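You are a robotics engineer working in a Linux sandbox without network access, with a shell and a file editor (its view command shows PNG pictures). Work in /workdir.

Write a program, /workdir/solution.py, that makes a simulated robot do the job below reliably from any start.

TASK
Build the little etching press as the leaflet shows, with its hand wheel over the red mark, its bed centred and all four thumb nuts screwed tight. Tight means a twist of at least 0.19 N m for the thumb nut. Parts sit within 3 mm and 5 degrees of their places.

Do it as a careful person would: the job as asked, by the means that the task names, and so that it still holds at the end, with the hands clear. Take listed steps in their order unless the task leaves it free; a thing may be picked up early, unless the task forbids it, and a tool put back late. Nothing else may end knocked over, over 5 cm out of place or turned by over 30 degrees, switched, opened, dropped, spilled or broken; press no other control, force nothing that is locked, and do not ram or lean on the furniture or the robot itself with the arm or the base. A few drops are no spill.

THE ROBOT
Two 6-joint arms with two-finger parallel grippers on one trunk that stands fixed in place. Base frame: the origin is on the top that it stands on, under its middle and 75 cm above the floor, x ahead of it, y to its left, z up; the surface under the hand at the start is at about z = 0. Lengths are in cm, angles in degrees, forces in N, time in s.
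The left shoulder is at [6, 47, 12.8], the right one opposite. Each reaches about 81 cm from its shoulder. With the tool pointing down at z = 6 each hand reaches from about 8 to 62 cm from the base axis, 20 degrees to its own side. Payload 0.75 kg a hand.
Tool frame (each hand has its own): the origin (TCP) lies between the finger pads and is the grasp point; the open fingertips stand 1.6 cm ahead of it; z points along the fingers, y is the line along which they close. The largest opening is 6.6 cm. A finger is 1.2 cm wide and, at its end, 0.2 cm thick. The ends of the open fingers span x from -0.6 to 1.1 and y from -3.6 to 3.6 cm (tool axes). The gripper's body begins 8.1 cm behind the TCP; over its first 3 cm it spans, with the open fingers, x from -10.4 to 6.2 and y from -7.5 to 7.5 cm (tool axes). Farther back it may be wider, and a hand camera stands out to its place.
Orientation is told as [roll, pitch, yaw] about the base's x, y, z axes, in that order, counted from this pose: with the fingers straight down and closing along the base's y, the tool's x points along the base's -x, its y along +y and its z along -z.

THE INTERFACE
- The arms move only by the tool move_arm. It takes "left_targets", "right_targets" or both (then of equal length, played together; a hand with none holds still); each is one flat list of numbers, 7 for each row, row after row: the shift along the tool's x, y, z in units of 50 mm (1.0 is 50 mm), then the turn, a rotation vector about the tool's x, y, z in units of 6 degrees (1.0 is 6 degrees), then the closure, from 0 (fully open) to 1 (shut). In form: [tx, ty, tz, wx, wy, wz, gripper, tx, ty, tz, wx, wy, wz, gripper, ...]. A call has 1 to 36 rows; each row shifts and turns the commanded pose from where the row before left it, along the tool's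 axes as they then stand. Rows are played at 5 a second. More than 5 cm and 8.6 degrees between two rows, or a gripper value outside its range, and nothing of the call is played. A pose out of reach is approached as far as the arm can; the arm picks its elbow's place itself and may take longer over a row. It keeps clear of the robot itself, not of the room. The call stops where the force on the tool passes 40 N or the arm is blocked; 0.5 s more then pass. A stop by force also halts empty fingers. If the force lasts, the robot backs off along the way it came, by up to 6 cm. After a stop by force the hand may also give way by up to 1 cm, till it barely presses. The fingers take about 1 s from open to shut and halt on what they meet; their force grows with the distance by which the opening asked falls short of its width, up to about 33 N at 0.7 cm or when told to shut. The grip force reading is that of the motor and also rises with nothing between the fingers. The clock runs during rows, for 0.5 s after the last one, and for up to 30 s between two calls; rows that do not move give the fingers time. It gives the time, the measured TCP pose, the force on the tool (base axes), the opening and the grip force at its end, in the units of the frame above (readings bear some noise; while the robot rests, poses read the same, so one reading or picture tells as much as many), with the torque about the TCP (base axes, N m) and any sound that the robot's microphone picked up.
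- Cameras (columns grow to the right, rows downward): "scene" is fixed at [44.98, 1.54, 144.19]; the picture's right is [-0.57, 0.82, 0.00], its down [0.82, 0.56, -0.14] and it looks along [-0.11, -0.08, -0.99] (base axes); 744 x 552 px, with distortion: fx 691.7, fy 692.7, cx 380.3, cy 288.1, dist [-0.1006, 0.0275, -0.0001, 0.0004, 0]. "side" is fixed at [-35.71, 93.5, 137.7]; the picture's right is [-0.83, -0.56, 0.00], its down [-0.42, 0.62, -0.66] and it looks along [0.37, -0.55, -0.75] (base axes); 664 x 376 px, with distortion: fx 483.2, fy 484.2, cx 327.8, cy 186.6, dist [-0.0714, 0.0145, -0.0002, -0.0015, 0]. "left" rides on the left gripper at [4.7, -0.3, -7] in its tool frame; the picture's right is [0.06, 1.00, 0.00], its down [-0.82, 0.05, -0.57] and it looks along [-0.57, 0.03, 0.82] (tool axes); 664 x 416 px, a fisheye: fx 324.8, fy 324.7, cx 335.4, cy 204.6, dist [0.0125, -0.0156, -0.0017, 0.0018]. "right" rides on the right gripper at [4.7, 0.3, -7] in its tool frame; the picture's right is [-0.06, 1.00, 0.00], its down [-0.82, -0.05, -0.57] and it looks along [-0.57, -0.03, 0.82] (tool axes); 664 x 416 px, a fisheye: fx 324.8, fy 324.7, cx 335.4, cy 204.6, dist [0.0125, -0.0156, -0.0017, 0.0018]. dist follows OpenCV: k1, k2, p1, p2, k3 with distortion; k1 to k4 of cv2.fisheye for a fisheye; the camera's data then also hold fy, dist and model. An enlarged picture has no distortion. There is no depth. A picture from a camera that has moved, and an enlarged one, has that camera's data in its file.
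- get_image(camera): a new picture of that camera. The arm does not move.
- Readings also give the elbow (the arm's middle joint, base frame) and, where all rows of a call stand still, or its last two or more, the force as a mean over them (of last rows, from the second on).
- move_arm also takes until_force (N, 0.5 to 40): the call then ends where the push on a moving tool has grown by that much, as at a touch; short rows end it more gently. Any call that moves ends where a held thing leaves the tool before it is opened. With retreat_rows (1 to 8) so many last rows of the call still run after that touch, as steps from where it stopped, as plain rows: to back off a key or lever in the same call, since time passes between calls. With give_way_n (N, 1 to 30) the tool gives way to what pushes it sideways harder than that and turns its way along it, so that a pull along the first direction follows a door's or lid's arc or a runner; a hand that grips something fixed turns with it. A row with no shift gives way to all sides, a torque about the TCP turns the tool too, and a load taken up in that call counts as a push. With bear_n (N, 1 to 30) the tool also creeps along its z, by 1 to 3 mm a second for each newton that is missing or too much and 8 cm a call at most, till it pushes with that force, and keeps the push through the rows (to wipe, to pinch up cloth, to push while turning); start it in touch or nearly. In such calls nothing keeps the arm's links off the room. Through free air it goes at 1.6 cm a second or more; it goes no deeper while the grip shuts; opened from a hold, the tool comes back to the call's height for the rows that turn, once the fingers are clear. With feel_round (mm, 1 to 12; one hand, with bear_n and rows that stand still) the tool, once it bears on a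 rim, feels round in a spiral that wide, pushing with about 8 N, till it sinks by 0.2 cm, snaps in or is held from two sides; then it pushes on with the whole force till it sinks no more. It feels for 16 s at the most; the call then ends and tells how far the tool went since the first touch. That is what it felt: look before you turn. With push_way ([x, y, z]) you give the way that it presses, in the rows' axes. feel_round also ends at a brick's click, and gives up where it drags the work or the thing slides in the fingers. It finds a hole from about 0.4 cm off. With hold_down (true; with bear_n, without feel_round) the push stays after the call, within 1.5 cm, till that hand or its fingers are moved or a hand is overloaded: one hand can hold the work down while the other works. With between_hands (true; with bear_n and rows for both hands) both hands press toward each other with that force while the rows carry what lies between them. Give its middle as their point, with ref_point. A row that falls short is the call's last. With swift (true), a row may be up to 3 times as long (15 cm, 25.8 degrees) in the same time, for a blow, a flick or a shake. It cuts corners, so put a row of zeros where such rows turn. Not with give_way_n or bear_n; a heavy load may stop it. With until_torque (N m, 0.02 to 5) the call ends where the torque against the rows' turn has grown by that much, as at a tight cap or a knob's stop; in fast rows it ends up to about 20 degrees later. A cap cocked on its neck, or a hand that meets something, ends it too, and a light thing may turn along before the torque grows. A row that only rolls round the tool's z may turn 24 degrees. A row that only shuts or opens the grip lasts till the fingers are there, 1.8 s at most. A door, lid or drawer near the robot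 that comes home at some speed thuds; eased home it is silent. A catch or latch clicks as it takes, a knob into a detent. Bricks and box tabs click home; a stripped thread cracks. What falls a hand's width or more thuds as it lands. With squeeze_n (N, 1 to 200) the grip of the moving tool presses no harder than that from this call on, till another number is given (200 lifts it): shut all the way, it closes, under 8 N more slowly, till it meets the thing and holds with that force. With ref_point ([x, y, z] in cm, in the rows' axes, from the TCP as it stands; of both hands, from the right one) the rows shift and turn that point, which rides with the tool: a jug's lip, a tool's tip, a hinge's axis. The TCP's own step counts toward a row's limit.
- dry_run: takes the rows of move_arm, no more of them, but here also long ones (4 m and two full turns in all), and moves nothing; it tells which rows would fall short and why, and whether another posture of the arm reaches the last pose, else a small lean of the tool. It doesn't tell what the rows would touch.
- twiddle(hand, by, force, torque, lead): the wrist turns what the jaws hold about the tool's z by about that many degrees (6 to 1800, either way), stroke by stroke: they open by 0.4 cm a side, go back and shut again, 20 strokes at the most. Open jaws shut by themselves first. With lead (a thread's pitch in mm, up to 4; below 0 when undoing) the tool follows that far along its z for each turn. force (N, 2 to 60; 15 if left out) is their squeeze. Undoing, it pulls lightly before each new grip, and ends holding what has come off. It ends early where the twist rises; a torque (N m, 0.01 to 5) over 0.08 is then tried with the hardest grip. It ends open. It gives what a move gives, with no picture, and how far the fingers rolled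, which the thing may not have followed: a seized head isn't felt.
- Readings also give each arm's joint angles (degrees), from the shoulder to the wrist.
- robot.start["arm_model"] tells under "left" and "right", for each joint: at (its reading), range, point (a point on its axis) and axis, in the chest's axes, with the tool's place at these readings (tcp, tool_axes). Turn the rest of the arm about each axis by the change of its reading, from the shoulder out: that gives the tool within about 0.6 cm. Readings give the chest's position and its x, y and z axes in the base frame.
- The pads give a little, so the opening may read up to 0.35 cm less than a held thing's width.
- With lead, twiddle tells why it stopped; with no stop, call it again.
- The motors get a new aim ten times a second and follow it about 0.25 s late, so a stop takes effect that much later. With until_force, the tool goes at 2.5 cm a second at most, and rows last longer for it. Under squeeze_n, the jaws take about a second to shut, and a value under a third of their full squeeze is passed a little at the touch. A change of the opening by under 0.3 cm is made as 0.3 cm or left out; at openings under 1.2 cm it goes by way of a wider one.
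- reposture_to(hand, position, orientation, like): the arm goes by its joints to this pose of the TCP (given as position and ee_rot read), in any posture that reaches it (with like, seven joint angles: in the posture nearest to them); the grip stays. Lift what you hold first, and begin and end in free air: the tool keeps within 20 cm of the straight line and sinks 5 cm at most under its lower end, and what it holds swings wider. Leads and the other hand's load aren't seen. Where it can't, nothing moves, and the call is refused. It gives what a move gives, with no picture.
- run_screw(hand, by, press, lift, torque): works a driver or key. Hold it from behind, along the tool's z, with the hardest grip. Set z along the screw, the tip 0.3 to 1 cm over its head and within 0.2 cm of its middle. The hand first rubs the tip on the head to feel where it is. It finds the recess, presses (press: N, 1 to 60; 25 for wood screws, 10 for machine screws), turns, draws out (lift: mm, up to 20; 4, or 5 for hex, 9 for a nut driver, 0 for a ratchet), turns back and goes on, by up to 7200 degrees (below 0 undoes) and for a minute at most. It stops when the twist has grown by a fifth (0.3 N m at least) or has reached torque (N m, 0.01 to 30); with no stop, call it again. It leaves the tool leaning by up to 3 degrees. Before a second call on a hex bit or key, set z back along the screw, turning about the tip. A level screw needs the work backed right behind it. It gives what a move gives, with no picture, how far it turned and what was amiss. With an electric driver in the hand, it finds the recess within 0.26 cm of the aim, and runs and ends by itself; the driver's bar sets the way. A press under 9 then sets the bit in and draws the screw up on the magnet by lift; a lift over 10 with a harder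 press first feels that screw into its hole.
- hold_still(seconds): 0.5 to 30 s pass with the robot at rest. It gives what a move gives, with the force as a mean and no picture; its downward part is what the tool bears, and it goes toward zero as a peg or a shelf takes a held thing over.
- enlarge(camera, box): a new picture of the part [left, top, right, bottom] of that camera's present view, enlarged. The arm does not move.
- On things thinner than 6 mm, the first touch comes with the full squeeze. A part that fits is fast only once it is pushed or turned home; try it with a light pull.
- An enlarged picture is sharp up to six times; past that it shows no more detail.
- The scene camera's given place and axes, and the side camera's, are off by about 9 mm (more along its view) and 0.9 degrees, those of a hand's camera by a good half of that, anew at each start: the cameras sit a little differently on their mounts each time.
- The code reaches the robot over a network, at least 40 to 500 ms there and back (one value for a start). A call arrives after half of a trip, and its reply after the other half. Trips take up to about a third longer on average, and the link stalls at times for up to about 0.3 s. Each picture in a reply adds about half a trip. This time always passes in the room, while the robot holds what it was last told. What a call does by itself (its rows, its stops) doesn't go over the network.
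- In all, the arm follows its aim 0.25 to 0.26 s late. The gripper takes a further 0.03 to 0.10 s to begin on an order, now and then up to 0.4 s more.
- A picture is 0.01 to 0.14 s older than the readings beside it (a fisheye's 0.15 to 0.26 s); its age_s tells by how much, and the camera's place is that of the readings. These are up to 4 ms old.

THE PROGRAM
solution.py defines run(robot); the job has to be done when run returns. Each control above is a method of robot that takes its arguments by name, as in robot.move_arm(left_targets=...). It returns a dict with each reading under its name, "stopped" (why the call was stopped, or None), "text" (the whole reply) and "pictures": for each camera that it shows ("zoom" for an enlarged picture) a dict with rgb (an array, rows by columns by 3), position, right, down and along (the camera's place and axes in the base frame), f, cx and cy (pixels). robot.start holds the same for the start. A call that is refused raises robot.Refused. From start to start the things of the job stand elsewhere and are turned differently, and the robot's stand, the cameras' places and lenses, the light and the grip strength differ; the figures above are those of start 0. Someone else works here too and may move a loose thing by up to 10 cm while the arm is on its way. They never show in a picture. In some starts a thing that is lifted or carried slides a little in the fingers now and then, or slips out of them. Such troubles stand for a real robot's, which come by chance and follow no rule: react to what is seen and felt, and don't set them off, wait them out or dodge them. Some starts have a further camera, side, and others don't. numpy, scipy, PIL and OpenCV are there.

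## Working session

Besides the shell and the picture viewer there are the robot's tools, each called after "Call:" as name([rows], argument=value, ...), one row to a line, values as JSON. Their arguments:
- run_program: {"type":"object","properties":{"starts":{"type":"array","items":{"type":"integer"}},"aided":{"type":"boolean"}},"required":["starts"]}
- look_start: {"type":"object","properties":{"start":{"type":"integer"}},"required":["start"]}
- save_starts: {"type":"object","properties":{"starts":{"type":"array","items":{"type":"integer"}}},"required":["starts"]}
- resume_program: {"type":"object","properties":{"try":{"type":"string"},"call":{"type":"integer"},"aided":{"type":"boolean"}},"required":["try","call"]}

Start 0 reads:
clock: 0.0
left_position: [35.07, 3.39, 22.17]
left_ee_rot: [1.1, 0.7, -0.4]
left_wrist_force: [0.6, -1.5, -0.1]
left_ft_torque: [0.01, 0.02, -0.02]
left_grip_width: 6.6
left_gripper_force: 0.2
left_joint angles: [56.3, 46.4, 0.0, 18.1, 0.1, 116.9, 55.9]
left_elbow: [20.31, 25.5, 29.21]
right_position: [29.57, -19.37, 29.98]
right_ee_rot: [-0.6, 0.7, 0.4]
right_wrist_force: [-0.4, 0.0, 0.0]
right_ft_torque: [-0.01, 0.01, 0.02]
right_grip_width: 6.6
right_gripper_force: 0.0
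right_joint angles: [49.4, 3.2, 0.0, 72.3, 0.2, 105.5, 49.0]
right_elbow: [11.01, -41.2, 42.4]
chest position: [0.01, -0.01, 12.8]
chest axes: [[1.0, 0.0004, 0.0], [-0.0004, 1.0, 0.0], [0.0, 0.0, 1.0]]
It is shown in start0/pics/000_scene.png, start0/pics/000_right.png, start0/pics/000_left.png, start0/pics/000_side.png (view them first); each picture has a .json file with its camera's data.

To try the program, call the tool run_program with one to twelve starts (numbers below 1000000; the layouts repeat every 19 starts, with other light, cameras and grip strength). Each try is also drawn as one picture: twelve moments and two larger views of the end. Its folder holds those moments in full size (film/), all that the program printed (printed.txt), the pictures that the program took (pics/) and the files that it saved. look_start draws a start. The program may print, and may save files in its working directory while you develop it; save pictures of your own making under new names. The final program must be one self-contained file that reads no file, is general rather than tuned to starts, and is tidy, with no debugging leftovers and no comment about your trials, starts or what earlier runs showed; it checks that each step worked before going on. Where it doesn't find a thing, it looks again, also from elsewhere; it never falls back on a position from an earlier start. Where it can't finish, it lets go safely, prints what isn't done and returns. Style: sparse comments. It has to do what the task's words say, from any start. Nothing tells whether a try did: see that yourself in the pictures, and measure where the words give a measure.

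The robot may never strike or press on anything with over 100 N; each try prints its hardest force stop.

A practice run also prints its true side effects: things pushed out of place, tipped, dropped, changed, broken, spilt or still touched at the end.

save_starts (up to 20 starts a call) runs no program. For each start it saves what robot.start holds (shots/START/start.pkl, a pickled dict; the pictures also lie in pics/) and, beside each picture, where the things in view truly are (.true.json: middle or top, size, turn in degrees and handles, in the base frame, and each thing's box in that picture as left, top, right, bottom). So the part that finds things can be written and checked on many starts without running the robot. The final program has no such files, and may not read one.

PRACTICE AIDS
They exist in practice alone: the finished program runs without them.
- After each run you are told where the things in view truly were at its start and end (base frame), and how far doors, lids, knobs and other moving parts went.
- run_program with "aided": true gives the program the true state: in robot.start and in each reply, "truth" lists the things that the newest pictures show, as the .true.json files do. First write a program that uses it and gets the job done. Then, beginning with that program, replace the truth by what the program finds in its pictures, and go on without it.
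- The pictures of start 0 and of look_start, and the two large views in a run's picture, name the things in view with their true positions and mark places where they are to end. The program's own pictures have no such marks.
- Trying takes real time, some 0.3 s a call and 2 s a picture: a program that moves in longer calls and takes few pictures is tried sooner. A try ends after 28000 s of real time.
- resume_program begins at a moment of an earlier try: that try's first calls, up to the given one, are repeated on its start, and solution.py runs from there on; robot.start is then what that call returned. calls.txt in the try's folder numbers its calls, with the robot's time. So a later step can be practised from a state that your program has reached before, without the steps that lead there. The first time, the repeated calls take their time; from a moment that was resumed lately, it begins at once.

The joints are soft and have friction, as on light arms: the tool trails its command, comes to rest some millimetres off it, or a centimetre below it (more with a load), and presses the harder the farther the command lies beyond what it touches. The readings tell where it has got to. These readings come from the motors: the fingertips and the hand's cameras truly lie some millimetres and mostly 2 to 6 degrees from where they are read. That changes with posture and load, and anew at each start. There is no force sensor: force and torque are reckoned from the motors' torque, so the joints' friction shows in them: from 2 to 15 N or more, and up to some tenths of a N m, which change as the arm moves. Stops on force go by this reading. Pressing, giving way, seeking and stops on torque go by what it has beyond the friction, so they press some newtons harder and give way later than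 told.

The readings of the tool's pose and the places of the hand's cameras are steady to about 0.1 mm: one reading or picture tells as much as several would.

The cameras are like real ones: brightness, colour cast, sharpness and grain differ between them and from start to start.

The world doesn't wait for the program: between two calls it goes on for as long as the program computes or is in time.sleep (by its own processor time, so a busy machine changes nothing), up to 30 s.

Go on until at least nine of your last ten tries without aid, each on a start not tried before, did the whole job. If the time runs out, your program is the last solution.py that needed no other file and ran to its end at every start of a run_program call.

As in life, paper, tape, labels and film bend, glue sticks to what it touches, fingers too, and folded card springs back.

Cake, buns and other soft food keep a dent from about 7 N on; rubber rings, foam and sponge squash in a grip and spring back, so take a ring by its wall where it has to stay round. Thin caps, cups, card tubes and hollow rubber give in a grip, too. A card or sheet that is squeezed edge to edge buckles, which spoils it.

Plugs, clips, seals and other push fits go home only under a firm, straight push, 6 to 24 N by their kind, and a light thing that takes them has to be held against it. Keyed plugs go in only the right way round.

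```bash
cd /workdir; ls -laR . | head -50; cat start0/pics/*.json; nproc; free -g; python3 -c "import sys, cv2, numpy, scipy; print(sys.version, cv2.__version__, numpy.__version__, scipy.__version__)"; pip list 2>/dev/null
```

```text
.:
total 16
drwxr-xr-x  4 agent agent 4096 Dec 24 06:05 .
drwxr-xr-x 22 root  root  4096 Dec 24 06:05 ..
drwxr-xr-x  2 agent agent 4096 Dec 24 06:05 pics
drwxr-xr-x  3 agent agent 4096 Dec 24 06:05 start0

./pics:
total 8
drwxr-xr-x 2 agent agent 4096 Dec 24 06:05 .
drwxr-xr-x 4 agent agent 4096 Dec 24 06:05 ..

./start0:
total 12
drwxr-xr-x 3 agent agent 4096 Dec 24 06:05 .
drwxr-xr-x 4 agent agent 4096 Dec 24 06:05 ..
drwxr-xr-x 2 agent agent 4096 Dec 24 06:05 pics

./start0/pics:
total 1620
drwxr-xr-x 2 agent agent   4096 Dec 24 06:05 .
drwxr-xr-x 3 agent agent   4096 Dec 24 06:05 ..
-rw-r--r-- 1 agent agent    269 Jan  1  1970 000_left.json
-rw-r--r-- 1 agent agent 331100 Jan  1  1970 000_left.png
-rw-r--r-- 1 agent agent    275 Jan  1  1970 000_right.json
-rw-r--r-- 1 agent agent 383055 Jan  1  1970 000_right.png
-rw-r--r-- 1 agent agent    273 Jan  1  1970 000_scene.json
-rw-r--r-- 1 agent agent 597604 Jan  1  1970 000_scene.png
-rw-r--r-- 1 agent agent    273 Jan  1  1970 000_side.json
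-rw-r--r-- 1 agent agent 316693 Jan  1  1970 000_side.png
{"position": [30.43, 2.94, 29.27], "right": [-0.054, 0.9984, 0.0186], "down": [0.8255, 0.034, 0.5633], "along": [0.5618, 0.0458, -0.8261], "f": 324.8, "cx": 335.4, "cy": 204.6, "fy": 324.7, "dist": [0.0125, -0.0156, -0.0017, 0.0018], "model": "fisheye", "age_s": 0.214}{"position": [24.91, -18.96, 36.94], "right": [0.0519, 0.9985, -0.0126], "down": [0.8256, -0.0358, 0.5632], "along": [0.5619, -0.0396, -0.8262], "f": 324.8, "cx": 335.4, "cy": 204.6, "fy": 324.7, "dist": [0.0125, -0.0156, -0.0017, 0.0018], "model": "fisheye", "age_s": 0.228}{"position": [44.98, 1.54, 144.19], "right": [-0.5679, 0.8231, 0.0], "down": [0.8152, 0.5625, -0.138], "along": [-0.1136, -0.0784, -0.9904], "f": 691.7, "cx": 380.3, "cy": 288.1, "fy": 692.7, "dist": [-0.1006, 0.0275, -0.0001, 0.0004, 0], "model": "radial", "age_s": 0.099}{"position": [-35.71, 93.5, 137.7], "right": [-0.8253, -0.5647, 0.0], "down": [-0.424, 0.6198, -0.6603], "along": [0.3729, -0.545, -0.751], "f": 483.2, "cx": 327.8, "cy": 186.6, "fy": 484.2, "dist": [-0.0714, 0.0145, -0.0002, -0.0015, 0], "model": "radial", "age_s": 0.108}2
               total        used        free      shared  buff/cache   available
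Mem:               3           0           3           0           0           3
Swap:              0           0           0
3.13.15 (main, Aug  5 2026, 12:25:43) [GCC 15.3.0] 4.12.0 2.3.5 1.16.1
```

View /workdir/start0/pics/000_scene.png

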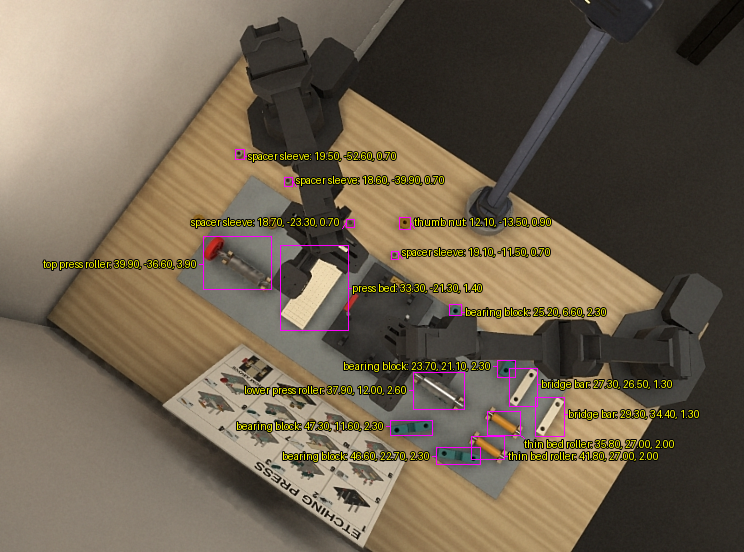

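View /workdir/start0/pics/000_right.png

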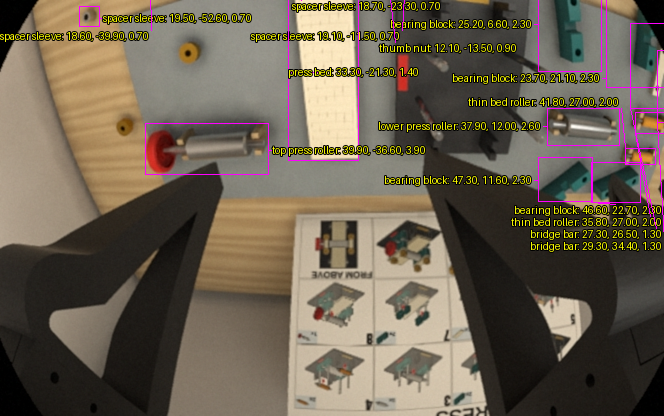

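View /workdir/start0/pics/000_left.png

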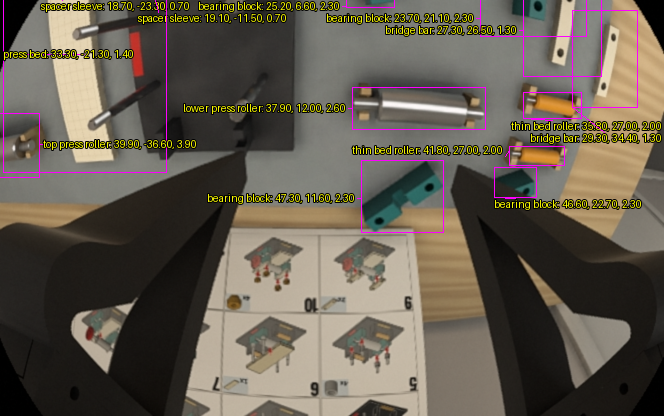

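View /workdir/start0/pics/000_side.png

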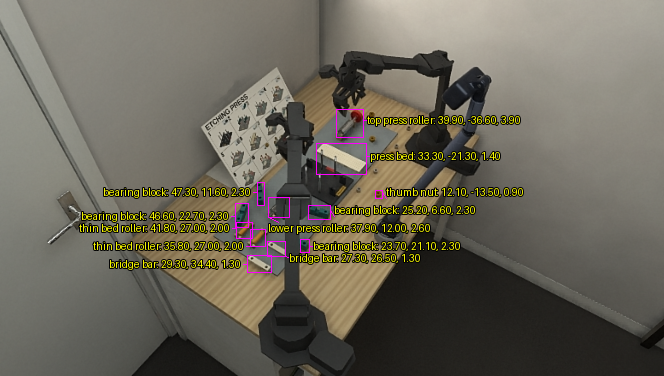

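Call:
save_starts(starts=[0,1,2,3,4,5,6,7,8,9,10,11,12,13,14,15,16,17,18])

```text
shots/0: start.pkl, pics/000_scene.true.json, pics/000_right.true.json, pics/000_left.true.json, pics/000_side.true.json
shots/1: start.pkl, pics/000_scene.true.json, pics/000_right.true.json, pics/000_left.true.json, pics/000_side.true.json
shots/2: start.pkl, pics/000_scene.true.json, pics/000_right.true.json, pics/000_left.true.json, pics/000_side.true.json
shots/3: start.pkl, pics/000_scene.true.json, pics/000_right.true.json, pics/000_left.true.json, pics/000_side.true.json
shots/4: start.pkl, pics/000_scene.true.json, pics/000_right.true.json, pics/000_left.true.json, pics/000_side.true.json
shots/5: start.pkl, pics/000_scene.true.json, pics/000_right.true.json, pics/000_left.true.json, pics/000_side.true.json
shots/6: start.pkl, pics/000_scene.true.json, pics/000_right.true.json, pics/000_left.true.json, pics/000_side.true.json
shots/7: start.pkl, pics/000_scene.true.json, pics/000_right.true.json, pics/000_left.true.json, pics/000_side.true.json
shots/8: start.pkl, pics/000_scene.true.json, pics/000_right.true.json, pics/000_left.true.json, pics/000_side.true.json
shots/9: start.pkl, pics/000_scene.true.json, pics/000_right.true.json, pics/000_left.true.json, pics/000_side.true.json
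shots/10: start.pkl, pics/000_scene.true.json, pics/000_right.true.json, pics/000_left.true.json, pics/000_side.true.json
shots/11: start.pkl, pics/000_scene.true.json, pics/000_right.true.json, pics/000_left.true.json, pics/000_side.true.json
shots/12: start.pkl, pics/000_scene.true.json, pics/000_right.true.json, pics/000_left.true.json, pics/000_side.true.json
shots/13: start.pkl, pics/000_scene.true.json, pics/000_right.true.json, pics/000_left.true.json, pics/000_side.true.json
shots/14: start.pkl, pics/000_scene.true.json, pics/000_right.true.json, pics/000_left.true.json, pics/000_side.true.json
shots/15: start.pkl, pics/000_scene.true.json, pics/000_right.true.json, pics/000_left.true.json, pics/000_side.true.json
shots/16: start.pkl, pics/000_scene.true.json, pics/000_right.true.json, pics/000_left.true.json, pics/000_side.true.json
shots/17: start.pkl, pics/000_scene.true.json, pics/000_right.true.json, pics/000_left.true.json, pics/000_side.true.json
shots/18: start.pkl, pics/000_scene.true.json, pics/000_right.true.json, pics/000_left.true.json, pics/000_side.true.json
```

```bash
cd /workdir; ls shots/0/pics; cat shots/0/pics/000_scene.true.json; echo; python3 -c "
import pickle, numpy as np
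d=pickle.load(open('shots/0/start.pkl','rb'))
for k,v in d.items():
    if k=='pictures':
        for c,p in v.items():
            print(c,{kk:(vv if kk!='rgb' else vv.shape) for kk,vv in p.items()})
    else: print(k,':',v)
"
```

```text
000_left.json
000_left.png
000_left.true.json
000_right.json
000_right.png
000_right.true.json
000_scene.json
000_scene.png
000_scene.true.json
000_side.json
000_side.png
000_side.true.json
{"time_s": 0.0, "things": [{"name": "bearing block", "centre": [46.6, 22.7, 2.3], "size": [1.8, 8.4, 3.0], "yaw": -156.0, "tilt": 0, "foot_top_z": [0.8, 3.8], "box": [436, 447, 480, 464]}, {"name": "bearing block", "centre": [25.2, 6.6, 2.3], "size": [1.8, 8.4, 3.0], "yaw": -76.0, "tilt": 0, "foot_top_z": [0.8, 3.8], "box": [449, 304, 461, 315]}, {"name": "bearing block", "centre": [47.3, 11.6, 2.3], "size": [1.8, 8.4, 3.0], "yaw": 42.0, "tilt": 0, "foot_top_z": [0.8, 3.8], "box": [390, 420, 432, 435]}, {"name": "bearing block", "centre": [23.7, 21.1, 2.3], "size": [1.8, 8.4, 3.0], "yaw": 93.0, "tilt": 0, "foot_top_z": [0.8, 3.8], "box": [497, 360, 515, 377]}, {"name": "lower press roller", "centre": [37.9, 12.0, 2.6], "size": [3.0, 3.0, 12.0], "yaw": -180.0, "tilt": 90, "foot_top_z": [0.9, 4.3], "box": [413, 372, 464, 409]}, {"name": "thin bed roller", "centre": [35.8, 27.0, 2.0], "size": [1.6, 1.6, 7.8], "yaw": -180.0, "tilt": 90, "foot_top_z": [1.1, 2.9], "box": [487, 411, 520, 435]}, {"name": "thin bed roller", "centre": [41.8, 27.0, 2.0], "size": [1.6, 1.6, 7.8], "yaw": -180.0, "tilt": 90, "foot_top_z": [1.1, 2.9], "box": [471, 436, 504, 459]}, {"name": "spacer sleeve", "centre": [18.7, -23.3, 0.7], "size": [1.6, 1.6, 1.4], "yaw": -77.0, "tilt": 0, "foot_top_z": [0.0, 1.4], "box": [346, 219, 354, 227]}, {"name": "spacer sleeve", "centre": [19.1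, -11.5, 0.7], "size": [1.6, 1.6, 1.4], "yaw": 97.0, "tilt": 0, "foot_top_z": [0.0, 1.4], "box": [391, 251, 398, 259]}, {"name": "spacer sleeve", "centre": [19.5, -52.6, 0.7], "size": [1.6, 1.6, 1.4], "yaw": 31.0, "tilt": 0, "foot_top_z": [0.0, 1.4], "box": [235, 149, 244, 159]}, {"name": "spacer sleeve", "centre": [18.6, -39.9, 0.7], "size": [1.6, 1.6, 1.4], "yaw": -1.0, "tilt": 0, "foot_top_z": [0.0, 1.4], "box": [284, 177, 292, 186]}, {"name": "press bed", "centre": [33.3, -21.3, 1.4], "size": [5.8, 20.0, 1.2], "yaw": -90.0, "tilt": 0, "foot_top_z": [0.8, 2.0], "box": [280, 245, 348, 330]}, {"name": "top press roller", "centre": [39.9, -36.6, 3.9], "size": [5.6, 5.6, 15.2], "yaw": -180.0, "tilt": 90, "foot_top_z": [0.8, 7.0], "box": [203, 236, 271, 289]}, {"name": "bridge bar", "centre": [27.3, 26.5, 1.3], "size": [1.8, 8.4, 1.0], "yaw": -90.0, "tilt": 0, "foot_top_z": [0.8, 1.8], "box": [509, 368, 537, 406]}, {"name": "bridge bar", "centre": [29.3, 34.4, 1.3], "size": [1.8, 8.4, 1.0], "yaw": 91.0, "tilt": 0, "foot_top_z": [0.8, 1.8], "box": [535, 397, 564, 436]}, {"name": "thumb nut", "centre": [12.1, -13.5, 0.9], "size": [2.5, 2.5, 1.7], "yaw": -154.0, "tilt": 0, "foot_top_z": [0.0, 1.7], "box": [399, 217, 410, 229]}]}
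stopped : None
text : clock: 0.0
left_position: [35.07, 3.39, 22.17]
left_ee_rot: [1.1, 0.7, -0.4]
left_wrist_force: [0.6, -1.5, -0.1]
left_ft_torque: [0.01, 0.02, -0.02]
left_grip_width: 6.6
left_gripper_force: 0.2
left_joint angles: [56.3, 46.4, 0.0, 18.1, 0.1, 116.9, 55.9]
left_elbow: [20.31, 25.5, 29.21]
right_position: [29.57, -19.37, 29.98]
right_ee_rot: [-0.6, 0.7, 0.4]
right_wrist_force: [-0.4, 0.0, 0.0]
right_ft_torque: [-0.01, 0.01, 0.02]
right_grip_width: 6.6
right_gripper_force: 0.0
right_joint angles: [49.4, 3.2, 0.0, 72.3, 0.2, 105.5, 49.0]
right_elbow: [11.01, -41.2, 42.4]
chest position: [0.01, -0.01, 12.8]
chest axes: [[1.0, 0.0004, 0.0], [-0.0004, 1.0, 0.0], [0.0, 0.0, 1.0]]
clock : 0.0
left_position : [35.07, 3.39, 22.17]
left_ee_rot : [1.1, 0.7, -0.4]
left_wrist_force : [0.6, -1.5, -0.1]
left_ft_torque : [0.01, 0.02, -0.02]
left_grip_width : 6.6
left_gripper_force : 0.2
left_joint angles : [56.3, 46.4, 0.0, 18.1, 0.1, 116.9, 55.9]
left_elbow : [20.31, 25.5, 29.21]
right_position : [29.57, -19.37, 29.98]
right_ee_rot : [-0.6, 0.7, 0.4]
right_wrist_force : [-0.4, 0.0, 0.0]
right_ft_torque : [-0.01, 0.01, 0.02]
right_grip_width : 6.6
right_gripper_force : 0.0
right_joint angles : [49.4, 3.2, 0.0, 72.3, 0.2, 105.5, 49.0]
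right_elbow : [11.01, -41.2, 42.4]
chest position : [0.01, -0.01, 12.8]
chest axes : [[1.0, 0.0004, 0.0], [-0.0004, 1.0, 0.0], [0.0, 0.0, 1.0]]
scene {'position': array([ 44.98,   1.54, 144.19]), 'right': array([-0.5679,  0.8231,  0.    ]), 'down': array([ 0.8152,  0.5625, -0.138 ]), 'along': array([-0.1136, -0.0784, -0.9904]), 'f': 691.7, 'cx': 380.3, 'cy': 288.1, 'fy': 692.7, 'dist': array([-1.006e-01,  2.750e-02, -1.000e-04,  4.000e-04,  0.000e+00]), 'model': 'radial', 'age_s': 0.099, 'rgb': (552, 744, 3)}
right {'position': array([ 24.91, -18.96,  36.94]), 'right': array([ 0.0519,  0.9985, -0.0126]), 'down': array([ 0.8256, -0.0358,  0.5632]), 'along': array([ 0.5619, -0.0396, -0.8262]), 'f': 324.8, 'cx': 335.4, 'cy': 204.6, 'fy': 324.7, 'dist': array([ 0.0125, -0.0156, -0.0017,  0.0018]), 'model': 'fisheye', 'age_s': 0.228, 'rgb': (416, 664, 3)}
left {'position': array([30.43,  2.94, 29.27]), 'right': array([-0.054 ,  0.9984,  0.0186]), 'down': array([0.8255, 0.034 , 0.5633]), 'along': array([ 0.5618,  0.0458, -0.8261]), 'f': 324.8, 'cx': 335.4, 'cy': 204.6, 'fy': 324.7, 'dist': array([ 0.0125, -0.0156, -0.0017,  0.0018]), 'model': 'fisheye', 'age_s': 0.214, 'rgb': (416, 664, 3)}
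side {'position': array([-35.71,  93.5 , 137.7 ]), 'right': array([-0.8253, -0.5647,  0.    ]), 'down': array([-0.424 ,  0.6198, -0.6603]), 'along': array([ 0.3729, -0.545 , -0.751 ]), 'f': 483.2, 'cx': 327.8, 'cy': 186.6, 'fy': 484.2, 'dist': array([-0.0714,  0.0145, -0.0002, -0.0015,  0.    ]), 'model': 'radial', 'age_s': 0.108, 'rgb': (376, 664, 3)}
arm_model : {'left': {'at': [56.31, 46.36, 0.0, 18.08, 0.06, 116.9, 55.89], 'range': [[-175.0, 175.0], [-104.0, 70.0], [0.0, 0.0], [2.0, 178.0], [-175.0, 175.0], [-105.0, 126.0], [-175.0, 175.0]], 'point': [[6.0, 47.0, -4.8], [6.0, 47.0, 0.0], [6.0, 47.0, 0.0], [20.32, 25.52, 16.4], [30.33, 10.51, 25.03], [35.33, 3.0, 29.35], [35.19, 3.2, 18.88]], 'axis': [[0.0, 0.0, -1.0], [0.8321, 0.5547, 0.0], [0.0, 0.0, 0.0], [0.8321, 0.5547, 0.0], [-0.5004, 0.7506, -0.4316], [0.8323, 0.5543, -0.001], [0.0137, -0.0188, 0.9997]], 'slides': [False, False, False, False, False, False, False], 'tcp': [35.07, 3.37, 9.38], 'tool_axes': [[-0.9999, 0.007, 0.013], [0.0072, 0.9998, 0.0187], [-0.0129, 0.0188, -0.9997]]}, 'right': {'at': [49.41, 3.19, 0.0, 72.29, 0.19, 105.5, 49.03], 'range': [[-175.0, 175.0], [-104.0, 70.0], [0.0, 0.0], [2.0, 178.0], [-175.0, 175.0], [-105.0, 126.0], [-175.0, 175.0]], 'point': [[6.0, -47.0, -4.8], [6.0, -47.0, 0.0], [6.0, -47.0, 0.0], [10.95, -41.22, 29.63], [23.55, -26.52, 34.64], [29.85, -19.16, 37.15], [29.71, -19.28, 26.68]], 'axis': [[0.0, 0.0, 1.0], [-0.7594, 0.6506, 0.0], [0.0, 0.0, 0.0], [-0.7594, 0.6506, 0.0], [0.6298, 0.7351, 0.2508], [-0.7599, 0.65, 0.0032], [-0.0135, -0.0109, -0.9998]], 'slides': [False, False, False, False, False, False, False], 'tcp': [29.59, -19.38, 17.18], 'tool_axes': [[-0.9999, -0.0067, 0.0128], [-0.0068, 0.9999, -0.0108], [-0.0127, -0.0109, -0.9999]]}}
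```

```bash
cd /workdir; python3 -c "
import cv2, numpy as np
for g in range(4):
    ims=[]
    for s in range(g*6,min(19,g*6+6)):
        im=cv2.imread(f'shots/{s}/pics/000_scene.png'); 
        print(s,im.shape)
        im=cv2.resize(im,(744,552))
        cv2.putText(im,str(s),(10,30),0,1,(0,255,0),2); ims.append(im)
    while len(ims)<6: ims.append(np.zeros_like(ims[0]))
    cv2.imwrite(f'pics/scenes{g}.png',np.vstack([np.hstack(ims[:3]),np.hstack(ims[3:])]))
"
```

```text
0 (552, 744, 3)
1 (552, 744, 3)
2 (552, 744, 3)
3 (552, 744, 3)
4 (552, 744, 3)
5 (552, 744, 3)
6 (552, 744, 3)
7 (552, 744, 3)
8 (552, 744, 3)
9 (552, 744, 3)
10 (552, 744, 3)
11 (552, 744, 3)
12 (552, 744, 3)
13 (552, 744, 3)
14 (552, 744, 3)
15 (552, 744, 3)
16 (552, 744, 3)
17 (552, 744, 3)
18 (552, 744, 3)
```

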